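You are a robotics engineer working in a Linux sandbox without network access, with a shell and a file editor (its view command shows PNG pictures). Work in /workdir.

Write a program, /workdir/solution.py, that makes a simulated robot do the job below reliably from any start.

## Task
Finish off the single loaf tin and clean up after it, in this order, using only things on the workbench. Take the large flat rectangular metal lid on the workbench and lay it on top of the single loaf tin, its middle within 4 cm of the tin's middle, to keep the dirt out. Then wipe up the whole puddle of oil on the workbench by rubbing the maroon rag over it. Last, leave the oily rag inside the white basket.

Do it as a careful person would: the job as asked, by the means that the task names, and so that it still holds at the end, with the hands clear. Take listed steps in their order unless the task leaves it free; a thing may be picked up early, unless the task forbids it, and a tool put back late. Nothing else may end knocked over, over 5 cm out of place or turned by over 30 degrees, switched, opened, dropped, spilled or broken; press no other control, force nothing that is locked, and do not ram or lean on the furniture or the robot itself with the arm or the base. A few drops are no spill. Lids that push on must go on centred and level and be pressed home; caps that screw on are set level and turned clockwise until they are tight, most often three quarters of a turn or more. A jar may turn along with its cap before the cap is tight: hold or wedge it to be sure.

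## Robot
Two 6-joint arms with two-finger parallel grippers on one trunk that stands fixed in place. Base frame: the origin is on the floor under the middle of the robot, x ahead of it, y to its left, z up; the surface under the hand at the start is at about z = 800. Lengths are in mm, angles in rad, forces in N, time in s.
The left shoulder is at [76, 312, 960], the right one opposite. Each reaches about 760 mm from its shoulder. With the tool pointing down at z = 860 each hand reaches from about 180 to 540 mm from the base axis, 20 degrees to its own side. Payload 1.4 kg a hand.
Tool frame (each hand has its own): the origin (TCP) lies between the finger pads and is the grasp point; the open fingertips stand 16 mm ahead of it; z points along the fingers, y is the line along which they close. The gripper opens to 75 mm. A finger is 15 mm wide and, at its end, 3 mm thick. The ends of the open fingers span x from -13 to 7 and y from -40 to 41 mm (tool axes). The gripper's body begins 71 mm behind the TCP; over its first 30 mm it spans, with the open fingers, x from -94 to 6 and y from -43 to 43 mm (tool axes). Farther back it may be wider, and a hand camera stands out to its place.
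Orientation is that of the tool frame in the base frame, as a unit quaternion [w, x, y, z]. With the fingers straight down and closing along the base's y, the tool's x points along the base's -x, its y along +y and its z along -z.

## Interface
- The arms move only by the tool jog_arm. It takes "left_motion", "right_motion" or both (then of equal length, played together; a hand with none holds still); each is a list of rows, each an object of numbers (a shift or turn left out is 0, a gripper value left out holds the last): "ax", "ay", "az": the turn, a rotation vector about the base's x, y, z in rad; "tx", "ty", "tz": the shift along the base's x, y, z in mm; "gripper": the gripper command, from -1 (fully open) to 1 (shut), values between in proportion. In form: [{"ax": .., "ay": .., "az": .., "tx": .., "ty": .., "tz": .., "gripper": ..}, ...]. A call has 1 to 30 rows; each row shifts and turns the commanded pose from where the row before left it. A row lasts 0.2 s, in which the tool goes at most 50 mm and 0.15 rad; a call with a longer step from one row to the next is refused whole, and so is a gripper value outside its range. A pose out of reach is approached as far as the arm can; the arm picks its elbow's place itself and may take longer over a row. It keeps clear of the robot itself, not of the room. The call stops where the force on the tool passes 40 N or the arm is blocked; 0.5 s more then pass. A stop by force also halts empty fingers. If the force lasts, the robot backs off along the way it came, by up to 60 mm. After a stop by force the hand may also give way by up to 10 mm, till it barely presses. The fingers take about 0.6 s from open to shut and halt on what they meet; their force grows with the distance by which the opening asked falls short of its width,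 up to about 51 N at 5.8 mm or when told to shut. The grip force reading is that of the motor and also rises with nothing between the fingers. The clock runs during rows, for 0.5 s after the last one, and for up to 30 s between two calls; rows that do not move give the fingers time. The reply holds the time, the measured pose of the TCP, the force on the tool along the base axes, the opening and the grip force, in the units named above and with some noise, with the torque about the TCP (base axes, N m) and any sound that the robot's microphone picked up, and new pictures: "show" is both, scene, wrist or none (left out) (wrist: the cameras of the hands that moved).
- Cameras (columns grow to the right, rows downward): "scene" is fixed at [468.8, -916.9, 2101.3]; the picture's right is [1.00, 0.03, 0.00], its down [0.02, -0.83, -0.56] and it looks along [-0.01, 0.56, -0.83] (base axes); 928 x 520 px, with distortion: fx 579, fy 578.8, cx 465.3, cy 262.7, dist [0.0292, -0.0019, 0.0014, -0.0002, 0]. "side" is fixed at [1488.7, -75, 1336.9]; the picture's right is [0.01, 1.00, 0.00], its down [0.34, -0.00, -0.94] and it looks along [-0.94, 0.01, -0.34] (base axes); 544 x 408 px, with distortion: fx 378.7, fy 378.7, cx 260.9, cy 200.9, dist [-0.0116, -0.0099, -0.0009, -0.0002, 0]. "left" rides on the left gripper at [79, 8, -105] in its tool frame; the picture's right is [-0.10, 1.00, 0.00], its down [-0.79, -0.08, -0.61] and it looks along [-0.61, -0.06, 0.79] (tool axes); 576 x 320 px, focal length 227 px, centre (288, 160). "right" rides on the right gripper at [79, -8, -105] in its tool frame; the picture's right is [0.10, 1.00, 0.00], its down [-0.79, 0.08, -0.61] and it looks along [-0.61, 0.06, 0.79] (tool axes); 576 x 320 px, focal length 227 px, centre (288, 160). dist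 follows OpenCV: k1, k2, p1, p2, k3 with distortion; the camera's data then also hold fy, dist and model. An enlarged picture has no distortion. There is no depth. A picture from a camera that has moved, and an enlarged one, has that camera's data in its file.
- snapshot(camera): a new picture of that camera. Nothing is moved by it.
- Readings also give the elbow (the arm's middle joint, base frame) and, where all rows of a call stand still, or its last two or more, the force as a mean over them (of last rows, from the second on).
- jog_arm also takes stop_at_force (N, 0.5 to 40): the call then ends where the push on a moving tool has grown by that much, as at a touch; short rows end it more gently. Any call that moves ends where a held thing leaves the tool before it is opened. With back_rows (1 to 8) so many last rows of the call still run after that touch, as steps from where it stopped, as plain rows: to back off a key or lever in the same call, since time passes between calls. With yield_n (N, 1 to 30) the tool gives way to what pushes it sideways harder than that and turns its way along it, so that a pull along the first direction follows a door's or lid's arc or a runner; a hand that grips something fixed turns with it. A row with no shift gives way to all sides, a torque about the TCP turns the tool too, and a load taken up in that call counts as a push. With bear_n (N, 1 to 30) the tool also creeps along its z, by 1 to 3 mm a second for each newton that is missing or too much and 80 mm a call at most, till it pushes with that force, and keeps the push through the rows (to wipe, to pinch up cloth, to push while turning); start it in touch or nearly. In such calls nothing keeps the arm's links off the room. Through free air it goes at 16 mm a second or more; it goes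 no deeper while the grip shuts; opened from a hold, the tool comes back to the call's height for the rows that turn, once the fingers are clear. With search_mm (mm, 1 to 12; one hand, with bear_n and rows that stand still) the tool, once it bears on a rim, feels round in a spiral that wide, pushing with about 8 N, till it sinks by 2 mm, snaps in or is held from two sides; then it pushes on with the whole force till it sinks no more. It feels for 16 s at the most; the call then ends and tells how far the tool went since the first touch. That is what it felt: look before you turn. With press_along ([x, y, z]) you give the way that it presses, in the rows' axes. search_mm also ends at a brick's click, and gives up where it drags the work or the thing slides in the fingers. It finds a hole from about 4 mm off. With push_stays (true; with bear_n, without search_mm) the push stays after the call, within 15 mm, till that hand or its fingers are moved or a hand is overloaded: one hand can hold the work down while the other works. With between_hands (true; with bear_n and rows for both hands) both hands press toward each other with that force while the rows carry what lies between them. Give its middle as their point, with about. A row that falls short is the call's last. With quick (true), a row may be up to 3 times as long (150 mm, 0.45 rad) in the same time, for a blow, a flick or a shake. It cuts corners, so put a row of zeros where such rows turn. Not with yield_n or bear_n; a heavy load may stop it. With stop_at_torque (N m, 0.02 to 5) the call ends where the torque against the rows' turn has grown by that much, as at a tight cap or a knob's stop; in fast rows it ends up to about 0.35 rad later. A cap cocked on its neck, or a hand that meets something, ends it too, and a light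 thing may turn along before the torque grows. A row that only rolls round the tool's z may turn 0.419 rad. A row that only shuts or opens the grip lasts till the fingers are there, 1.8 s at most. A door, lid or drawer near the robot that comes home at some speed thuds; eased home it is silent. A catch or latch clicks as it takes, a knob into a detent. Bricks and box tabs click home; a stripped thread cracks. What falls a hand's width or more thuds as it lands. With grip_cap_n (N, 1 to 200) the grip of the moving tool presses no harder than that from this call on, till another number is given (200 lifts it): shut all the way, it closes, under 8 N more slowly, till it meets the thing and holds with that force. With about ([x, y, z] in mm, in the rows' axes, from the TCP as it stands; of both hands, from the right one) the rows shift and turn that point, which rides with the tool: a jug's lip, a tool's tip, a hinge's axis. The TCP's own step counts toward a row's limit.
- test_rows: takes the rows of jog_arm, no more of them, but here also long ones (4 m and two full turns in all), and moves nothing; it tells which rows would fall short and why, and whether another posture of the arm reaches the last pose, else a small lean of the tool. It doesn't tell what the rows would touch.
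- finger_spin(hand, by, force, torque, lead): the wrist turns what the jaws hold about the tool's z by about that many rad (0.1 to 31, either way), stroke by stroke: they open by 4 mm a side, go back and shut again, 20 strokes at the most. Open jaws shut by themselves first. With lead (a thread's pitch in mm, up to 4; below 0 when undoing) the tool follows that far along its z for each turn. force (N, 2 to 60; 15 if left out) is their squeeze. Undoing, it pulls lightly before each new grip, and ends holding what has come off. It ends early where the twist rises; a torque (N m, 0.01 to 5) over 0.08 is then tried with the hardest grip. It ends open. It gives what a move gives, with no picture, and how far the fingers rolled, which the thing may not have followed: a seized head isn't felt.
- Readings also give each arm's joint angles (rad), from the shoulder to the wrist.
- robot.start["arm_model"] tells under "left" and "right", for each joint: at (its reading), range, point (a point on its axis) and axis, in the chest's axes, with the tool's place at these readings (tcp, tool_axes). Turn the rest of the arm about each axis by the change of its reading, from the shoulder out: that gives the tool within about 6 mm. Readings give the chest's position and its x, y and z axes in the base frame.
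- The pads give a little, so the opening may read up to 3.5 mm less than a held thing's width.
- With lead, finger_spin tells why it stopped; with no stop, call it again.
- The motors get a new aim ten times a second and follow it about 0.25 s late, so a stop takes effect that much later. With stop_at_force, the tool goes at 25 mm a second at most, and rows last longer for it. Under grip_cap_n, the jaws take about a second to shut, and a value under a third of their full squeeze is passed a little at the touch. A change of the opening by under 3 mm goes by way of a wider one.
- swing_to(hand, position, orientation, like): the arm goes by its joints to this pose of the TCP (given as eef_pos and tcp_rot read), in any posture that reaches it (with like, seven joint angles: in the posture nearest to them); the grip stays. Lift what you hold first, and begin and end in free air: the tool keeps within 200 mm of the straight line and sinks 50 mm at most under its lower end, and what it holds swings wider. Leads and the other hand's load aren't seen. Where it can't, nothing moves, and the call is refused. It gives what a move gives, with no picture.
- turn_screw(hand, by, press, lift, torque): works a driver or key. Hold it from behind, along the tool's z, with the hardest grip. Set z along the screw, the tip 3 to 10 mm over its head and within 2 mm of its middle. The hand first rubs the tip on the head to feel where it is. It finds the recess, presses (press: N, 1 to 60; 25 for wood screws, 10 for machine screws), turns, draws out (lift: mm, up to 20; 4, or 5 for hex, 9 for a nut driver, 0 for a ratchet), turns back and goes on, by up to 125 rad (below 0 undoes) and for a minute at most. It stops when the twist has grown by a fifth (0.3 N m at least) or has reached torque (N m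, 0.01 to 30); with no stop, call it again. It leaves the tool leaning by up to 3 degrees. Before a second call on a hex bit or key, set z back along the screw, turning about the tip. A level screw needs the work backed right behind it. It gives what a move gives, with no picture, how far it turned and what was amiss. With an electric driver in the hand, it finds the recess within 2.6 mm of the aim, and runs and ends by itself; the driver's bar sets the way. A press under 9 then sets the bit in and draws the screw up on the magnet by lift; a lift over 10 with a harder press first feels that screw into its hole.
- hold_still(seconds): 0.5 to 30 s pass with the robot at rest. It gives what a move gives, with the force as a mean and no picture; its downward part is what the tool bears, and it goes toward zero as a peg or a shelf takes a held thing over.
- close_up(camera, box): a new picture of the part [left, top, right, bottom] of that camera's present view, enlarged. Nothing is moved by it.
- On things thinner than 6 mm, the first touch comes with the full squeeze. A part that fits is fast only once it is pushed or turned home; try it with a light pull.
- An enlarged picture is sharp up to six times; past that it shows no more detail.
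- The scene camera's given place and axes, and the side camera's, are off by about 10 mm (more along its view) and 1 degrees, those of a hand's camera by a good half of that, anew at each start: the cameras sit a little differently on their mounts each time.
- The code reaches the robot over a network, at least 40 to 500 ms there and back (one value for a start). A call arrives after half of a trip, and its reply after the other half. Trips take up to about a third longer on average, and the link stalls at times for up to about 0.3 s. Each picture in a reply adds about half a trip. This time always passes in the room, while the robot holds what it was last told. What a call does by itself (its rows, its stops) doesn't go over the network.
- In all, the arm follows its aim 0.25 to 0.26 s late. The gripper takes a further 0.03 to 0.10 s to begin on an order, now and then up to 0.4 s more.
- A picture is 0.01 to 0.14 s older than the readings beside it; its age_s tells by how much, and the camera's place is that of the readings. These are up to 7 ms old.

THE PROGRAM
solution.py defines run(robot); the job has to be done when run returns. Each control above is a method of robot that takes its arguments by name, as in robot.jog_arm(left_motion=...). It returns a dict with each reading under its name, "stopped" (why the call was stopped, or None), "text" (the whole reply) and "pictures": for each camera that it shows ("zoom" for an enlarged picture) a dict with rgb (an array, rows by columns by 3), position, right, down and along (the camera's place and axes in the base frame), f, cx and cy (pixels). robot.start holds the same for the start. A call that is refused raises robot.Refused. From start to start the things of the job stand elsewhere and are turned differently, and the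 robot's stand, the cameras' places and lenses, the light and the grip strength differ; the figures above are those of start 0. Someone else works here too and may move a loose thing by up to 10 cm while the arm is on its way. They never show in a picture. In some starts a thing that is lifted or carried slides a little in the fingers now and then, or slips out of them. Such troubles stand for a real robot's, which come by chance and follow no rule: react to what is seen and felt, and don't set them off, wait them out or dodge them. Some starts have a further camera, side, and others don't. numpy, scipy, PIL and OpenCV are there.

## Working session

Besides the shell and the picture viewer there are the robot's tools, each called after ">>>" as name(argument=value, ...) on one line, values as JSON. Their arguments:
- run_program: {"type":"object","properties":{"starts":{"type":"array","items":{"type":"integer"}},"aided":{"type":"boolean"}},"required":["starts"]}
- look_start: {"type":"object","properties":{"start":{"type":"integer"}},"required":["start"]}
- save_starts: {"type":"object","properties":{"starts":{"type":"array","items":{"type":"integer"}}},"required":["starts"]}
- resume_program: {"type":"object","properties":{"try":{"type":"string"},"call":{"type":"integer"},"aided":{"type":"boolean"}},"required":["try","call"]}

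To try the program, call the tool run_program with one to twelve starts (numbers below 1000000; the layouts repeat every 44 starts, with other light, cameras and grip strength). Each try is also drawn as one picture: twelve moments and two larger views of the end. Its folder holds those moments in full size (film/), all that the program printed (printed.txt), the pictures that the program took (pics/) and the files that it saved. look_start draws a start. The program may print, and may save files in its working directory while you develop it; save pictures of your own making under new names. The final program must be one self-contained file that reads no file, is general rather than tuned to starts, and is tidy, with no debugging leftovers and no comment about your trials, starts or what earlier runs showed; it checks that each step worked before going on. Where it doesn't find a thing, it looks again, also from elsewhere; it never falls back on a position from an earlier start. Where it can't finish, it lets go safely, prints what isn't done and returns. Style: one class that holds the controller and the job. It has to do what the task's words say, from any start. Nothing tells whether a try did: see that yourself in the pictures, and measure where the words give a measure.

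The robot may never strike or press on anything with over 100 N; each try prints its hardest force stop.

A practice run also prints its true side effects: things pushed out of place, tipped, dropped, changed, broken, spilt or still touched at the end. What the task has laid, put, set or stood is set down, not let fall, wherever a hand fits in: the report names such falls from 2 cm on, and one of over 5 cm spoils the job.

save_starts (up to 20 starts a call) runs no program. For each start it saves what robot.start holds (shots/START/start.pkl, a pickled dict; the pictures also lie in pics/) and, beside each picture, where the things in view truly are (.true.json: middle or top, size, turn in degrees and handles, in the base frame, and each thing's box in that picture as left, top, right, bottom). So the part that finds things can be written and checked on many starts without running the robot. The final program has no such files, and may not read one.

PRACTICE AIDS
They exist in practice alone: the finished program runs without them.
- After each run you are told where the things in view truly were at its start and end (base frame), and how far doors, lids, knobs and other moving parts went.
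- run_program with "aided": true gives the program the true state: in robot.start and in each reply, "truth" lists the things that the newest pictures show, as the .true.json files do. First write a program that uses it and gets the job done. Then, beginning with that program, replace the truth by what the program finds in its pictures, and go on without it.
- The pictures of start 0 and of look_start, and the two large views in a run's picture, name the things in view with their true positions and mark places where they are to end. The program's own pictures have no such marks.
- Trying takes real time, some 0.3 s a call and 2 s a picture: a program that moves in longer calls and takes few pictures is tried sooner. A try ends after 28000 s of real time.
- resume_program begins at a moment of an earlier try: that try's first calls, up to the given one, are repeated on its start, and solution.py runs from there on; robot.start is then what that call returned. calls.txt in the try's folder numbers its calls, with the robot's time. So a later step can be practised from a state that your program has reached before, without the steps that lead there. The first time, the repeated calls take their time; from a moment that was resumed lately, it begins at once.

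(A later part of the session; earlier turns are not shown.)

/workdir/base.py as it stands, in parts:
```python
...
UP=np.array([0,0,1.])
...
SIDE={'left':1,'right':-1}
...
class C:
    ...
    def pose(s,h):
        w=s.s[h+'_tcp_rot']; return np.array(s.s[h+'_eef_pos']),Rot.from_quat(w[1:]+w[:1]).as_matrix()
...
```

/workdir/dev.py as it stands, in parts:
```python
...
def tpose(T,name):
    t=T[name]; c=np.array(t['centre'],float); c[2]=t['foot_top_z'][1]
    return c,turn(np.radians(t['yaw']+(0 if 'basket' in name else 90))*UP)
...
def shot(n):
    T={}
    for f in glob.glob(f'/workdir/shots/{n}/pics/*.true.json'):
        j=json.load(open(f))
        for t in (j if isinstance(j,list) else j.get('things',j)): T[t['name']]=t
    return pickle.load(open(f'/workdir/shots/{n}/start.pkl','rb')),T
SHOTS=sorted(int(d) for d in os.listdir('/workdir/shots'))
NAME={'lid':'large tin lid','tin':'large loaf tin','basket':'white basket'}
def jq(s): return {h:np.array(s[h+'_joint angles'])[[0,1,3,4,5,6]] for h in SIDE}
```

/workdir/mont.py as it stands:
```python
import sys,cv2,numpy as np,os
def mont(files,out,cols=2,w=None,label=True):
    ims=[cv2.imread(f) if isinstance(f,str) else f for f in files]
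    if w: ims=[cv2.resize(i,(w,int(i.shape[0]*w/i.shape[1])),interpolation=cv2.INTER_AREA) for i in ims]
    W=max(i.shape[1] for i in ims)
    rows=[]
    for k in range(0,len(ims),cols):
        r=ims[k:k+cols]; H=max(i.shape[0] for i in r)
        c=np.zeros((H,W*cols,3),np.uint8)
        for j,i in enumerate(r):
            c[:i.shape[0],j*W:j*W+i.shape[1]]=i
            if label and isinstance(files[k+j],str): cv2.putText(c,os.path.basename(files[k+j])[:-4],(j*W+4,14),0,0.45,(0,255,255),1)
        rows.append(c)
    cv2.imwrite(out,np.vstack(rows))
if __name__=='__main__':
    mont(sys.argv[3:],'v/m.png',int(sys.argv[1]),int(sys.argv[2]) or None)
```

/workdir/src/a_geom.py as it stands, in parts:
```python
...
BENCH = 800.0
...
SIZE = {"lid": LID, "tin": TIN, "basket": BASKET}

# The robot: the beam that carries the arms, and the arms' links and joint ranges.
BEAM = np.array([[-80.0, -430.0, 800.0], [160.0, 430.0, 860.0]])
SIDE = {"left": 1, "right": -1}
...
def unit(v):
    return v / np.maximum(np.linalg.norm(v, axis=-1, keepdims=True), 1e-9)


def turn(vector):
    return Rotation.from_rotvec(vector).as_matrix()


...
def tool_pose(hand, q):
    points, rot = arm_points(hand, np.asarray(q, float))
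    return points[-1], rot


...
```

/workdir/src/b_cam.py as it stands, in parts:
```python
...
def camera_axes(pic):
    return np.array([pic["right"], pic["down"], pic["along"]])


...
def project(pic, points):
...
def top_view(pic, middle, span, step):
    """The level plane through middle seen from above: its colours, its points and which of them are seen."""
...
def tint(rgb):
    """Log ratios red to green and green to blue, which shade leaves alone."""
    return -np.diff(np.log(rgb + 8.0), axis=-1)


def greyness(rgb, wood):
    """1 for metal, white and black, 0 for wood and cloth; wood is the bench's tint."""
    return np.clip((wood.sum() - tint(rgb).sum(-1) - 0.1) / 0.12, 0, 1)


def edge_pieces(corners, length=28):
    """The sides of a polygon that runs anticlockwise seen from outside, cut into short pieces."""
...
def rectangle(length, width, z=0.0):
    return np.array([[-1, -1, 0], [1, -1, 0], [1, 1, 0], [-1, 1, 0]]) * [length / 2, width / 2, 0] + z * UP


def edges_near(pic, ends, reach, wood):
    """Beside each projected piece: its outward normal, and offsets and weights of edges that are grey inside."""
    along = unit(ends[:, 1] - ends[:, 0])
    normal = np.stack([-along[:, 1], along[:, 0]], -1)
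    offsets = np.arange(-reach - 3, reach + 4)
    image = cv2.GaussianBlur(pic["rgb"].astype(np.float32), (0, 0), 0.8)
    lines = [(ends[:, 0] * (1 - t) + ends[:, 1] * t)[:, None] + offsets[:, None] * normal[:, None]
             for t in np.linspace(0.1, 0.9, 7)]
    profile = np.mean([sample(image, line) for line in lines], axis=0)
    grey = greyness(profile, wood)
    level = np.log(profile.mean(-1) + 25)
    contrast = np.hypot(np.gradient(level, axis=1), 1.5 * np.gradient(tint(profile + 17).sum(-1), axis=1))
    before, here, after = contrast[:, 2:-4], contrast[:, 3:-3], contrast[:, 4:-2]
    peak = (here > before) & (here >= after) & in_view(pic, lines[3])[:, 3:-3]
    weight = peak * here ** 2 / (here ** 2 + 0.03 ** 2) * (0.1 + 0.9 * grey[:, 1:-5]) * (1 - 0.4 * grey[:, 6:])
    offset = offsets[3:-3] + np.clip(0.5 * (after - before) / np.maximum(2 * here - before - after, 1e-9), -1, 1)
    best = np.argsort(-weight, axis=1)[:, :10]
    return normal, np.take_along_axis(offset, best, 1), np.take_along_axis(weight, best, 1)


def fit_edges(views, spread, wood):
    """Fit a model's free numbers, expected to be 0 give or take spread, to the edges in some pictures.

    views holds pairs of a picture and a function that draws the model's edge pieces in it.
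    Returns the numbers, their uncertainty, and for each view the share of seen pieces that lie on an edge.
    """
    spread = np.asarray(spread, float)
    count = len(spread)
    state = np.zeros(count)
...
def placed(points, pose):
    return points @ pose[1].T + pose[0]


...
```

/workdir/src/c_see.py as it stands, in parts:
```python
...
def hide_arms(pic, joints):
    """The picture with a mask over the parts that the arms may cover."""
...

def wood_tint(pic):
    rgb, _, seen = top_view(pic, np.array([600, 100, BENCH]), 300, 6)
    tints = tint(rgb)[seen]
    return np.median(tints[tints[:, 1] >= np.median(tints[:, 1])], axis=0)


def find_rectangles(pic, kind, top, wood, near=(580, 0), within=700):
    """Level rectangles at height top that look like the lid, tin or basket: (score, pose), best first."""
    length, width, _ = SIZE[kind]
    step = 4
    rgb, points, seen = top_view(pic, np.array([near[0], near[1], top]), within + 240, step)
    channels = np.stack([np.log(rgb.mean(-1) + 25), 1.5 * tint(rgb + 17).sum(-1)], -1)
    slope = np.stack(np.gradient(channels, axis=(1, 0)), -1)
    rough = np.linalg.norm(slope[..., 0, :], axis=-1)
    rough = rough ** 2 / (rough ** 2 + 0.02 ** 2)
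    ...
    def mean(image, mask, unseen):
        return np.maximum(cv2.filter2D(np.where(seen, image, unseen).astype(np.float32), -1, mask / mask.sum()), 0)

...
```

View /workdir/v/m.png

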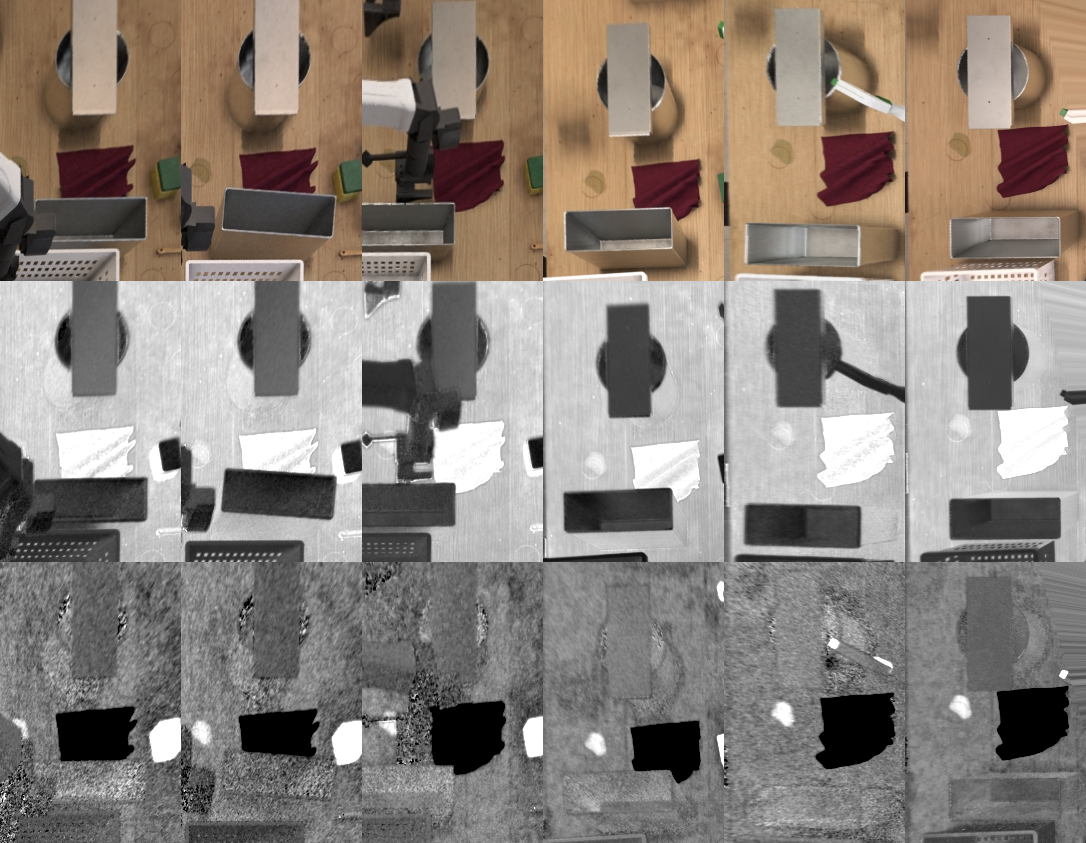

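```bash
cd /workdir && python3 - <<'E'
s=open('src/c_see.py').read()
s=s[:s.index('def find_rectangles')]+'''def find_rectangles(pic, kind, middle, within, wood):
    """Level rectangles round middle, and at its height, that look like this kind: (score, pose), best first."""
    step = 6
    length, width = (2 * round(size / step / 2 - 0.5) + 1 for size in SIZE[kind][:2])
    rgb, points, seen = top_view(pic, middle, step * round((within + 270) / step), step)
    grey = greyness(rgb, wood)
    level = np.log(rgb.mean(-1) + 25)
    level -= np.log(wood_level(pic) + 25)
    ridge = np.clip(cv2.morphologyEx(level, cv2.MORPH_TOPHAT, np.ones((4, 4))) / 0.15, 0, 1)
    rough = np.clip(cv2.morphologyEx(level, cv2.MORPH_GRADIENT, np.ones((3, 3))) / 0.1 - 0.4, 0, 1)
    holes = np.clip(cv2.blur(cv2.morphologyEx(level, cv2.MORPH_BLACKHAT, np.ones((5, 5))), (5, 5)) / 0.05 - 0.2, 0, 1)
    light = np.clip(1 + 2 * level, 0, 1)
    inner = {"lid": grey * light * (1 - rough), "tin": grey * (1 - holes * light), "basket": light * (0.5 + 0.5 * grey) * (0.5 + 0.5 * holes)}[kind]
    layers = np.dstack([grey, level / (-0.3 if kind == "tin" else 0.3), seen, np.where(seen, inner, 0.5),
                        cv2.dilate(ridge, np.ones((3, 3))) if kind == "tin" else seen]).astype(np.float32)
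    yaws, scores = np.arange(0, 180, 5.0), []
    for yaw in yaws:
        spin = cv2.getRotationMatrix2D([len(rgb) // 2] * 2, yaw, 1)
        turned = np.dstack([cv2.warpAffine(layer, spin, seen.shape) for layer in cv2.split(layers)])
        score = cv2.blur(turned[..., 3], (length - 6, width - 6)) ** 2
        for axis, half, run in ((1, length // 2, (1, width - 2)), (0, width // 2, (length - 2, 1))):
            for sign in (-1, 1):
                inside, rim, outside = (np.roll(turned, sign * (half + k), axis) for k in (-2, 0, 3))
                edge = np.clip((inside - outside)[..., :2].max(-1), 0, 1) * (0.5 + 0.5 * rim[..., 4])
                score *= np.sqrt(0.15 + 0.85 * cv2.blur(np.where(inside[..., 2] * outside[..., 2] > 0.9, edge, 0.5), run))
        scores.append(cv2.warpAffine(cv2.blur(score, (3, 3)), spin, seen.shape, flags=cv2.WARP_INVERSE_MAP | cv2.INTER_LINEAR))
    score, best = np.max(scores, 0), np.radians(yaws[np.argmax(scores, 0)])
    peaks = (score == cv2.dilate(score, np.ones((15, 15)))) & (np.linalg.norm(points - middle, axis=-1) < within)
    peaks = sorted(map(tuple, np.argwhere(peaks)), key=lambda p: -score[p])[:6]
    return [(score[p], (points[p], turn(best[p] * UP))) for p in peaks]


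def wood_level(pic):
    rgb, _, seen = top_view(pic, np.array([600, 100, BENCH]), 300, 6)
    tints = tint(rgb)[seen]
    return np.median(rgb[seen][tints[:, 1] >= np.median(tints[:, 1])].mean(-1))
'''
open('src/c_see.py','w').write(s)
E
cat > x.py <<'E'
from dev import *
import time
def go(n,pic,T):
    w=wood_tint(pic); t0=time.time(); out=f'{n:2d}'
    for k in NAME:
        c,R=tpose(T,NAME[k]); r=find_rectangles(pic,k,np.array([600,0,c[2]]),700,w)
        good=[x for x in r if np.linalg.norm(x[1][0]-c)<80]; bad=[x for x in r if np.linalg.norm(x[1][0]-c)>=80]
        out+=f" | {k[0]} {good[0][0] if good else 0:.2f} / {bad[0][0]:.2f} {bad[0][1][0][:2].astype(int)}"
    print(out,f'{time.time()-t0:.0f}s')
for n in SHOTS:
    s,T=shot(n); go(n,hide_arms(s['pictures']['scene'],jq(s)),T)
for n in [0,1,3,5,7,8]:
    D=pickle.load(open(f'v/d{n}.pkl','rb')); go(n,hide_arms(D['scene'],{h:np.array([-1.4,-.2,1.8,1.0,1.571,0]) for h in SIDE}),D['T'])
E
python3 x.py
```

```text
 0 | l 0.98 / 0.16 [204 558] | t 0.54 / 0.36 [ 252 -360] | b 0.55 / 0.15 [ 672 -408] 3s
 1 | l 0.94 / 0.37 [366  36] | t 0.78 / 0.37 [702 318] | b 0.78 / 0.20 [ 588 -498] 3s
 2 | l 0.92 / 0.19 [1080 -444] | t 0.22 / 0.43 [516 306] | b 0.44 / 0.09 [1038 -354] 2s
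 3 | l 0.70 / 0.21 [1170  -72] | t 0.70 / 0.33 [630 438] | b 0.36 / 0.11 [522 456] 3s
 4 | l 0.93 / 0.32 [288 156] | t 0.39 / 0.26 [102 378] | b 0.77 / 0.21 [ 684 -384] 2s
 5 | l 0.88 / 0.20 [1068 -156] | t 0.72 / 0.45 [672 384] | b 0.27 / 0.11 [ 834 -354] 2s
 6 | l 0.68 / 0.19 [1080  -72] | t 0.69 / 0.34 [516 372] | b 0.43 / 0.17 [ 486 -228] 3s
 7 | l 0.85 / 0.23 [1212 -240] | t 0.55 / 0.34 [204 438] | b 0.60 / 0.23 [ 450 -354] 3s
 8 | l 0.91 / 0.24 [306 -90] | t 0.72 / 0.36 [144 396] | b 0.61 / 0.19 [ 738 -282] 2s
 9 | l 0.89 / 0.17 [216 342] | t 0.83 / 0.27 [252 360] | b 0.67 / 0.29 [ 612 -498] 2s
10 | l 0.93 / 0.22 [1146 -120] | t 0.84 / 0.43 [648 384] | b 0.28 / 0.11 [ 804 -360] 2s
11 | l 0.73 / 0.26 [1074 -510] | t 0.46 / 0.43 [678 360] | b 0.49 / 0.17 [222 588] 2s
12 | l 0.85 / 0.20 [1164 -198] | t 0.69 / 0.36 [ 228 -492] | b 0.42 / 0.22 [ 450 -282] 2s
13 | l 0.78 / 0.36 [306 -66] | t 0.86 / 0.41 [654 366] | b 0.55 / 0.17 [ 654 -246] 2s
14 | l 0.94 / 0.37 [330 294] | t 0.40 / 0.39 [150 360] | b 0.57 / 0.18 [ 678 -198] 2s
16 | l 0.93 / 0.29 [114 498] | t 0.31 / 0.40 [150 372] | b 0.67 / 0.18 [ 570 -228] 2s
17 | l 0.94 / 0.27 [-72 192] | t 0.45 / 0.43 [636 354] | b 0.65 / 0.25 [ 630 -252] 2s
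18 | l 0.92 / 0.26 [-30 186] | t 0.48 / 0.41 [702 342] | b 0.65 / 0.41 [ 732 -396] 2s
20 | l 0.94 / 0.29 [138 486] | t 0.48 / 0.34 [600 366] | b 0.47 / 0.22 [ 540 -252] 2s
21 | l 0.89 / 0.15 [294 432] | t 0.61 / 0.43 [ 504 -624] | b 0.44 / 0.15 [ 552 -258] 2s
22 | l 0.96 / 0.23 [114 480] | t 0.37 / 0.40 [570 360] | b 0.57 / 0.24 [ 534 -468] 3s
23 | l 0.93 / 0.29 [306 258] | t 0.28 / 0.41 [660 360] | b 0.79 / 0.22 [ 660 -240] 3s
24 | l 0.67 / 0.23 [390 354] | t 0.78 / 0.43 [696 354] | b 0.36 / 0.10 [810 354] 2s
25 | l 0.95 / 0.30 [150 462] | t 0.36 / 0.40 [600 342] | b 0.43 / 0.15 [ 666 -396] 3s
26 | l 0.96 / 0.31 [222 -72] | t 0.71 / 0.33 [648 426] | b 0.51 / 0.08 [1140  -12] 2s
27 | l 0.82 / 0.37 [210 498] | t 0.47 / 0.42 [654 312] | b 0.82 / 0.24 [ 660 -288] 3s
28 | l 0.81 / 0.26 [-24 186] | t 0.00 / 0.43 [642 270] | b 0.43 / 0.18 [ 516 -288] 2s
29 | l 0.88 / 0.32 [330 222] | t 0.41 / 0.35 [156 348] | b 0.47 / 0.20 [ 630 -258] 2s
30 | l 0.97 / 0.17 [264  72] | t 0.45 / 0.37 [708 348] | b 0.39 / 0.25 [ 516 -450] 3s
31 | l 0.69 / 0.33 [228 378] | t 0.42 / 0.30 [1152  300] | b 0.92 / 0.10 [432 -48] 3s
32 | l 0.92 / 0.27 [-60 198] | t 0.00 / 0.41 [678 396] | b 0.39 / 0.15 [ 480 -192] 3s
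 0 | l 0.98 / 0.16 [132 468] | t 0.69 / 0.32 [ 522 -660] | b 0.88 / 0.26 [ 474 -498] 2s
 1 | l 0.83 / 0.26 [366  24] | t 0.80 / 0.36 [702 318] | b 0.81 / 0.28 [ 492 -414] 2s
 3 | l 0.92 / 0.21 [1170  -72] | t 0.70 / 0.37 [630 438] | b 0.56 / 0.11 [ 594 -186] 3s
 5 | l 0.94 / 0.19 [1068 -156] | t 0.73 / 0.44 [672 384] | b 0.46 / 0.16 [ 552 -390] 2s
 7 | l 0.86 / 0.23 [1212 -240] | t 0.79 / 0.31 [ 96 234] | b 0.75 / 0.32 [ 450 -354] 2s
 8 | l 0.91 / 0.18 [318 -84] | t 0.76 / 0.40 [ 234 -318] | b 0.60 / 0.17 [ 738 -270] 2s
```

```bash
cd /workdir && python3 - <<'E'
s=open('src/c_see.py').read()
s=s[:s.index('def wood_tint')]+'''def bench_colour(pic):
    """The tint and brightness of the bare wood in an overview picture."""
    rgb, _, seen = top_view(pic, WORK_AREA[0], 330, 6)
    wood = rgb[seen & (tint(rgb)[..., 1] >= np.median(tint(rgb)[seen, 1]))]
    return np.median(tint(wood), axis=0), np.median(wood.mean(-1))


def find_rectangles(pic, kind, middle, within):
    """Level rectangles round middle, and at its height, that look like this kind: (score, pose), best first."""
    step = 6
    length, width = (2 * round(size / step / 2 - 0.5) + 1 for size in SIZE[kind][:2])
    rgb, points, seen = top_view(pic, middle, step * round((within + 270) / step), step)
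    grey = greyness(rgb, pic["wood"])
    level = np.log((rgb.mean(-1) + 25) / (pic["light"] + 25))
    rough = np.clip(cv2.morphologyEx(level, cv2.MORPH_GRADIENT, np.ones((3, 3))) / 0.1 - 0.4, 0, 1)
    holes = np.clip(cv2.blur(cv2.morphologyEx(level, cv2.MORPH_BLACKHAT, np.ones((5, 5))), (5, 5)) / 0.05, 0, 1)
    light = np.clip(1 + 2 * level, 0, 1)
    inner = {"lid": grey * light * (1 - rough), "tin": grey, "basket": light * (1 + grey) * (1 + holes) / 4}[kind]
    layers = np.dstack([grey, level / (-0.4 if kind == "tin" else 0.3), seen, np.where(seen, inner, 0.5)])
    yaws, scores = np.arange(0, 180, 5.0), []
    for yaw in yaws:
        spin = cv2.getRotationMatrix2D([len(rgb) // 2] * 2, yaw, 1)
        turned = cv2.warpAffine(layers.astype(np.float32), spin, seen.shape)
        score = cv2.blur(turned[..., 3], (length - 6, width - 6)) ** 2
        for axis, half, run in ((1, length // 2, (1, width - 2)), (0, width // 2, (length - 2, 1))):
            for sign in (-1, 1):
                inside, outside = (np.roll(turned, sign * (half + k), axis) for k in (-2, 3))
                edge = np.clip(np.maximum(*cv2.split(inside - outside)[:2]), 0.15, 1)
                score *= np.sqrt(cv2.blur(np.where(inside[..., 2] * outside[..., 2] > 0.9, edge, 0.6), run))
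        scores.append(cv2.warpAffine(cv2.blur(score, (3, 3)), cv2.invertAffineTransform(spin), seen.shape))
    score, best = np.max(scores, 0), np.radians(yaws[np.argmax(scores, 0)])
    peaks = (score == cv2.dilate(score, np.ones((15, 15)))) & (np.linalg.norm(points - middle, axis=-1) < within)
    peaks = sorted(map(tuple, np.argwhere(peaks & (points[..., 0] > BEAM[1, 0] + 150))), key=lambda p: -score[p])
    return [(score[p], (points[p], turn(best[p] * UP))) for p in peaks[:8]]
'''
open('src/c_see.py','w').write(s)
s=open('src/a_geom.py').read()
s=s.replace('\n# The robot:','WORK_AREA = (np.array([600.0, 0.0, BENCH]), 700.0)\n\n# The robot:')
open('src/a_geom.py','w').write(s)
E
cat >> dev.py <<'E'
PARKQ={h:np.array([-1.4,-.2,1.8,1.0,1.571,0]) for h in SIDE}
def prep(pic,q,like=None):
    pic=hide_arms(pic,q); w,l=bench_colour(like or pic); return dict(pic,wood=w,light=l)
E
cat > x.py <<'E'
from dev import *
import time
def go(n,pic,T):
    t0=time.time(); out=f'{n:2d}'; F={}
    for k in ['lid','basket','tin']:
        c,R=tpose(T,NAME[k]); r=find_rectangles(pic,k,np.array([600,0,c[2]]),700)
        if k=='tin': r=[x for x in r if np.linalg.norm(x[1][0]-F['lid'])>130 and np.linalg.norm(x[1][0]-F['basket'])>200]+[(0,(np.zeros(3),0))]
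        F[k]=r[0][1][0]
        good=[x for x in r if np.linalg.norm(x[1][0]-c)<80]; bad=[x for x in r if np.linalg.norm(x[1][0]-c)>=80]
        out+=f" | {k[0]} {good[0][0] if good else 0:.2f}/{bad[0][0]:.2f}"
    print(out,bad[0][1][0][:2].astype(int))
for n in SHOTS:
    s,T=shot(n); go(n,prep(s['pictures']['scene'],jq(s)),T)
for n in [0,1,3,5,7,8]:
    D=pickle.load(open(f'v/d{n}.pkl','rb')); go(n,prep(D['scene'],PARKQ),D['T'])
E
python3 x.py
```

```text
 0 | l 0.98/0.13 | b 0.57/0.15 | t 0.72/0.40 [ 522 -660]
 1 | l 0.90/0.34 | b 0.78/0.18 | t 0.98/0.32 [378 618]
 2 | l 0.91/0.18 | b 0.45/0.09 | t 0.00/0.44 [966 390]
 3 | l 0.70/0.19 | b 0.42/0.11 | t 0.76/0.48 [1044  216]
 4 | l 0.93/0.14 | b 0.76/0.19 | t 0.62/0.26 [348 -90]
 5 | l 0.88/0.18 | b 0.31/0.12 | t 0.72/0.34 [1212   12]
 6 | l 0.70/0.16 | b 0.46/0.17 | t 0.83/0.36 [ 720 -198]
 7 | l 0.83/0.19 | b 0.62/0.23 | t 0.60/0.38 [1104  396]
 8 | l 0.90/0.12 | b 0.63/0.18 | t 0.78/0.42 [ 948 -240]
 9 | l 0.88/0.13 | b 0.68/0.29 | t 0.98/0.36 [1170  366]
10 | l 0.93/0.17 | b 0.31/0.13 | t 0.85/0.43 [ 318 -612]
11 | l 0.74/0.23 | b 0.50/0.12 | t 0.92/0.32 [1068 -300]
12 | l 0.85/0.18 | b 0.44/0.22 | t 0.89/0.38 [1242 -174]
13 | l 0.79/0.22 | b 0.60/0.18 | t 0.93/0.45 [ 480 -576]
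14 | l 0.94/0.31 | b 0.55/0.18 | t 0.76/0.31 [ 846 -552]
16 | l 0.93/0.16 | b 0.69/0.19 | t 0.68/0.30 [ 780 -600]
17 | l 0.94/0.20 | b 0.62/0.23 | t 0.94/0.38 [330 -90]
18 | l 0.92/0.18 | b 0.63/0.41 | t 0.98/0.30 [ 888 -618]
20 | l 0.94/0.21 | b 0.47/0.22 | t 0.95/0.27 [ 534 -690]
21 | l 0.89/0.13 | b 0.46/0.14 | t 0.79/0.47 [ 504 -624]
22 | l 0.95/0.11 | b 0.57/0.24 | t 0.96/0.29 [ 696 -636]
23 | l 0.93/0.11 | b 0.80/0.23 | t 0.98/0.32 [ 978 -540]
24 | l 0.68/0.22 | b 0.38/0.11 | t 0.96/0.41 [312 624]
25 | l 0.94/0.11 | b 0.41/0.15 | t 0.91/0.25 [ 726 -636]
26 | l 0.96/0.23 | b 0.56/0.08 | t 0.82/0.33 [1152  210]
27 | l 0.82/0.34 | b 0.83/0.23 | t 0.75/0.36 [ 330 -576]
28 | l 0.78/0.13 | b 0.43/0.18 | t 0.29/0.29 [354 642]
29 | l 0.87/0.28 | b 0.44/0.19 | t 0.91/0.32 [ 372 -114]
30 | l 0.96/0.13 | b 0.40/0.26 | t 0.67/0.41 [1122  216]
31 | l 0.69/0.18 | b 0.92/0.11 | t 0.82/0.39 [1140  288]
32 | l 0.92/0.16 | b 0.39/0.15 | t 0.25/0.33 [ 348 -540]
 0 | l 0.98/0.13 | b 0.90/0.25 | t 0.99/0.40 [ 522 -660]
 1 | l 0.83/0.20 | b 0.82/0.28 | t 0.98/0.29 [1236   30]
 3 | l 0.91/0.19 | b 0.63/0.11 | t 0.76/0.47 [1044  216]
 5 | l 0.94/0.17 | b 0.51/0.10 | t 0.72/0.34 [1212   12]
 7 | l 0.83/0.20 | b 0.77/0.32 | t 0.88/0.37 [1104  396]
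 8 | l 0.90/0.12 | b 0.62/0.17 | t 0.79/0.42 [ 948 -240]
```

```bash
cd /workdir && cat > x.py <<'E'
from dev import *
D=pickle.load(open(f'v/d3.pkl','rb')); E=pickle.load(open(f'v/d7.pkl','rb'))
mont([D['scene']['rgb'][...,::-1],D['side']['rgb'][...,::-1]]+[w['pic']['rgb'][...,::-1] for w in D['w'][:2]+E['w'][:2]],'v/m.png',2,640)
E
python3 x.py
```

```text
(no output)
```

View /workdir/v/m.png

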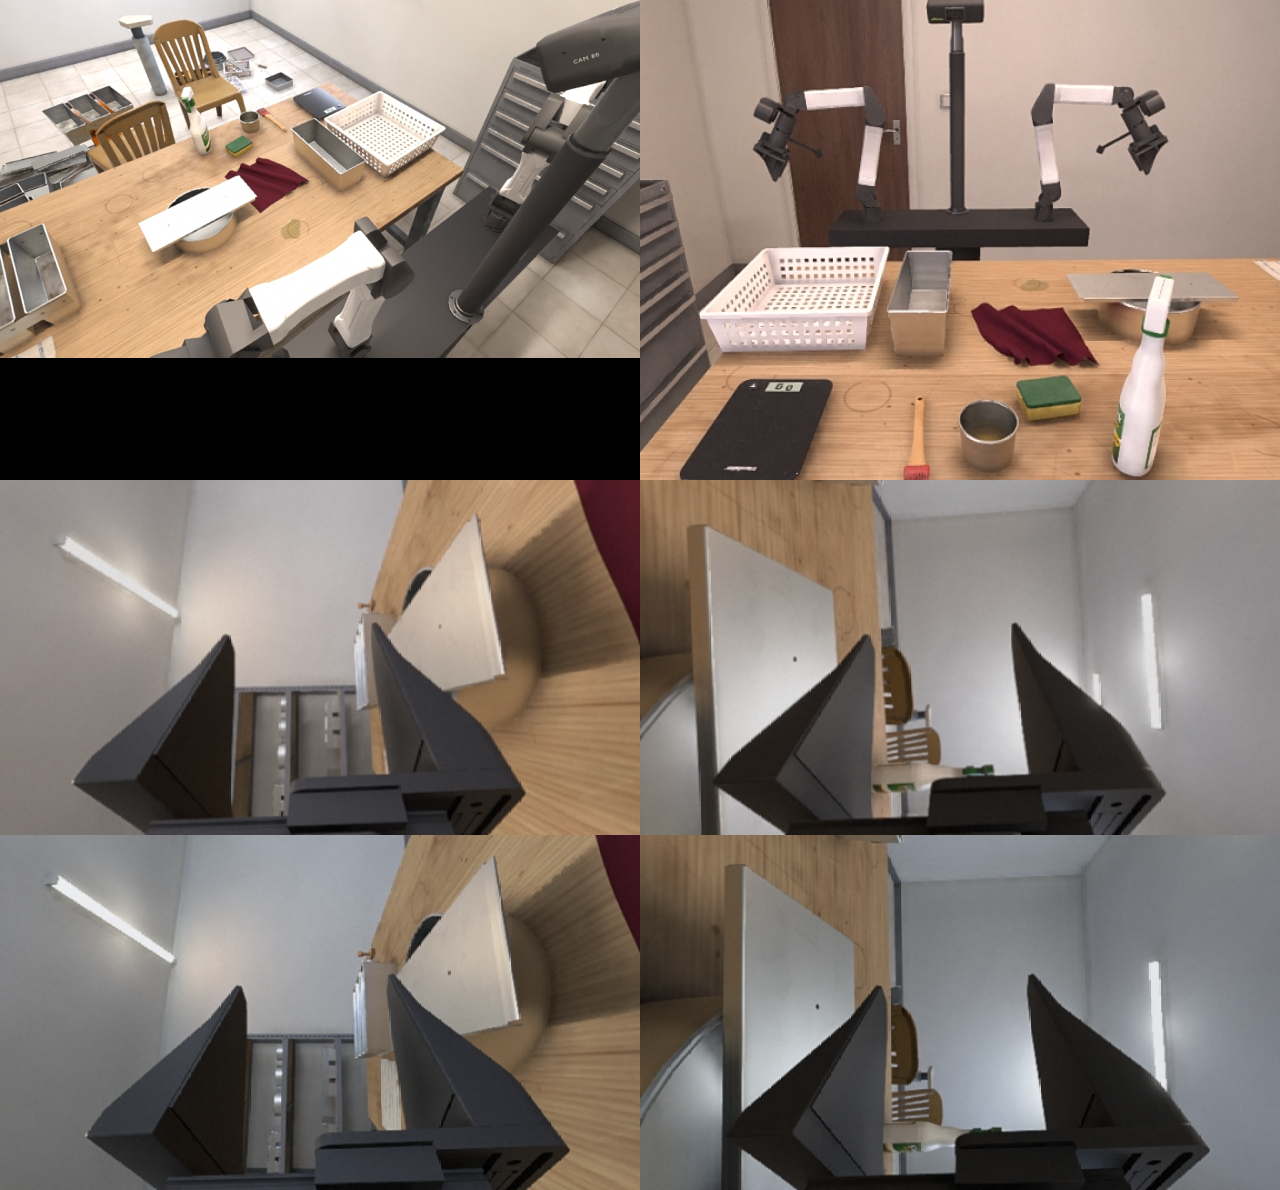

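```bash
cd /workdir && python3 - <<'E'
s=open('src/b_cam.py').read()
s=s.replace('def edges_near(pic, ends, reach, wood):','def edges_near(pic, ends, reach):').replace('greyness(profile, wood)','greyness(profile, pic["wood"])').replace('def fit_edges(views, spread, wood):','def fit_edges(views, spread):').replace('edges_near(pic, ends, reach, wood)','edges_near(pic, ends, reach)')
s+='''

def combined(outer, inner):
    return placed(inner[0], outer), outer[1] @ inner[1]


def inverse(pose):
    return -pose[0] @ pose[1], pose[1].T


def outline(pic, kind, pose):
    return project(pic, placed(edge_pieces(rectangle(*SIZE[kind][:2])), pose))
'''
open('src/b_cam.py','w').write(s)
s=open('src/c_see.py').read()
a=s.index('    layers = np.dstack'); b=s.index('        scores.append')
s=s[:a]+'''    rim = cv2.dilate(cv2.morphologyEx(level, cv2.MORPH_TOPHAT, np.ones((3, 3))), np.ones((3, 3))) / 0.3
    contrast, rim = (-level / 0.4, np.minimum(rim, 0.7)) if kind == "tin" else (level / 0.3, 0 * rim)
    layers = np.dstack([np.where(seen, grey, np.nan), contrast, rim, np.where(seen, inner, 0.5)]).astype(np.float32)
    yaws, scores = np.arange(0, 180, 5.0), []
    for yaw in yaws:
        spin = cv2.getRotationMatrix2D([len(rgb) // 2] * 2, yaw, 1)
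        turned = cv2.warpAffine(layers, spin, seen.shape)
        score = cv2.blur(turned[..., 3], (length - 6, width - 6)) ** 2
        for axis, half, run in ((1, length // 2, (1, width - 2)), (0, width // 2, (length - 2, 1))):
            for sign in (-1, 1):
                inside, on, outside = (np.roll(turned, sign * (half + k), axis) for k in (-2, 0, 3))
                edge = np.maximum(np.maximum(*cv2.split(inside - outside)[:2]), on[..., 2])
                score *= np.sqrt(cv2.blur(np.clip(np.nan_to_num(edge, nan=0.6), 0.15, 1), run))
'''+s[b:]
s=s.replace('def bench_colour','''def hide_fingers(pic, tool, gap):
    """A hand camera's picture with a mask over the fingers and the gripper's body."""
    hidden = np.zeros(pic["rgb"].shape[:2], np.uint8)
    wedge = np.array([[7, 0, 16], [-8, 3, 16], [7, 30, -58], [7, 0, -58], [-88, 0, -58], [-88, 30, -58]]) + gap / 2 * Y
    body = np.array([[x, y, -66] for x in (7, -60) for y in (-62, 62)] + [[7, y, -100] for y in (-62, 62)])
    for part in (wedge, wedge * [1, -1, 1], body):
        cv2.fillConvexPoly(hidden, cv2.convexHull(project(pic, placed(part, tool)).astype(np.int32)), 255)
    return dict(pic, hidden=cv2.dilate(hidden, np.ones((27, 27))))


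def camera_shift(pic, tool, gap):
    """How far a hand camera is from its given place, judged by where it shows the open fingertips."""
    tips = placed(np.array([[6.7, side * (gap / 2 + 1.6), 13.7] for side in (-1, 1)]), tool)
    level = cv2.GaussianBlur(pic["rgb"].max(-1).astype(np.float32), (0, 0), 0.7)
    rays = []
    for column, row in project(pic, tips).astype(int):
        patch = level[row - 30:row + 50, column - 30:column + 31]
        _, labels = cv2.connectedComponents(np.uint8(patch < (np.percentile(patch, 5) + np.median(patch[:40])) / 2))
        rows, columns = np.nonzero(labels == 1 + np.argmax(np.bincount(labels[-1], minlength=2)[1:]))
        if len(rows) == 0 or rows.min() == 0:
            return None
        tip = column - 30 + columns[rows <= rows.min() + 1].mean(), row - 30 + rows.min()
        rays.append(unit(np.array([tip[0] - pic["cx"], tip[1] - pic["cy"], pic["f"]]) @ camera_axes(pic)))
    across = [np.eye(3) - np.outer(ray, ray) for ray in rays]
    place, misfit = np.linalg.lstsq(np.vstack(across), np.concatenate([a @ t for a, t in zip(across, tips)]), rcond=None)[:2]
    shift = (place - pic["position"]) @ tool[1]
    return shift if misfit.sum() < 6 and np.linalg.norm(shift) < 20 else None


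def bench_colour''')
open('src/c_see.py','w').write(s)
E
cat > x.py <<'E'
from dev import *
for n in SHOTS:
    s,T=shot(n); pic=s['pictures']['left']; tool=tool_pose('left',jq(s)['left'])
    print(n,camera_shift(pic,tool,75),end='; ')
print()
ims=[]
for n in [0,1,3,5,7,8]:
    D=pickle.load(open(f'v/d{n}.pkl','rb'))
    print(n,[camera_shift(w['pic'],tool_pose('left',w['q']),75) for w in D['w']], tool_pose('left',D['w'][0]['q'])[0]-D['w'][0]['pose'][0])
    w=D['w'][0]; p=hide_fingers(w['pic'],w['pose'],75); im=p['rgb'][...,::-1].copy(); im[...,2][p['hidden']>0]+=60; ims.append(im)
mont(ims,'v/m.png',3,400)
E
python3 x.py
```

```text
0 [ 1.4 -1.8  8.8]; 1 [ 5.2  2.3 -0.6]; 2 [-0.4 -3.8 -2.4]; 3 [-4.  10.4  6.8]; 4 [ 2.1  0.1 -4.3]; 5 [ 2.   3.5 -5. ]; 6 [6.  0.  0.6]; 7 [-8.6  2.9  8.3]; 8 [-1.9 -0.3 -3.7]; 9 [ 1.3 -1.3 -3.3]; 10 [ 8.8  0.9 -7.8]; 11 [ 5.2  1.3 -3.5]; 12 [-6.2  4.6  5.2]; 13 [-2.8 -5.8  6.7]; 14 [ 6.7 -0.4  0.6]; 16 [ 2.8 -2.5 -7.2]; 17 [10.1  4.  -8.8]; 18 [-1.5  1.  -3.5]; 20 [-0.8 -1.5 -1. ]; 21 [ 0.7  2.4 -5.8]; 22 [-6.6 -0.7  6.2]; 23 [-7.9 -3.3 14.2]; 24 [ 4.7 -3.1  0.5]; 25 [-5.2 -1.6 -1.3]; 26 [12.3 -7.4 -9.2]; 27 [-9.6  0.9 13. ]; 28 [-2.2 -3.7 -0.5]; 29 [5.1 1.8 0.5]; 30 [-0.4 -3.5  2.7]; 31 [ 5.2  2.7 -3.5]; 32 [ 6.2  4.3 -8.8]; 
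0 [array([ 2.5, -1.8,  8.7]), None, None, None] [-0.   0.   0.6]
1 [array([ 3.5,  3.8, -1.8]), None, None, None] [-0.2  0.  -0. ]
3 [array([-6.6, 10.8,  5.3]), None, None, None] [-0.   0.   0.5]
5 [array([ 0.4,  4.6, -7.3]), array([ 0.5,  3.4, -6.5]), None, None] [0.1 0.1 0.9]
7 [array([-9. ,  2.6,  8.7]), array([-8.2,  2. ,  8.8]), None, None] [0.1 0.2 0. ]
8 [array([-1.2, -0.1, -3.4]), None, None, None] [0.2 0.5 0.7]
```

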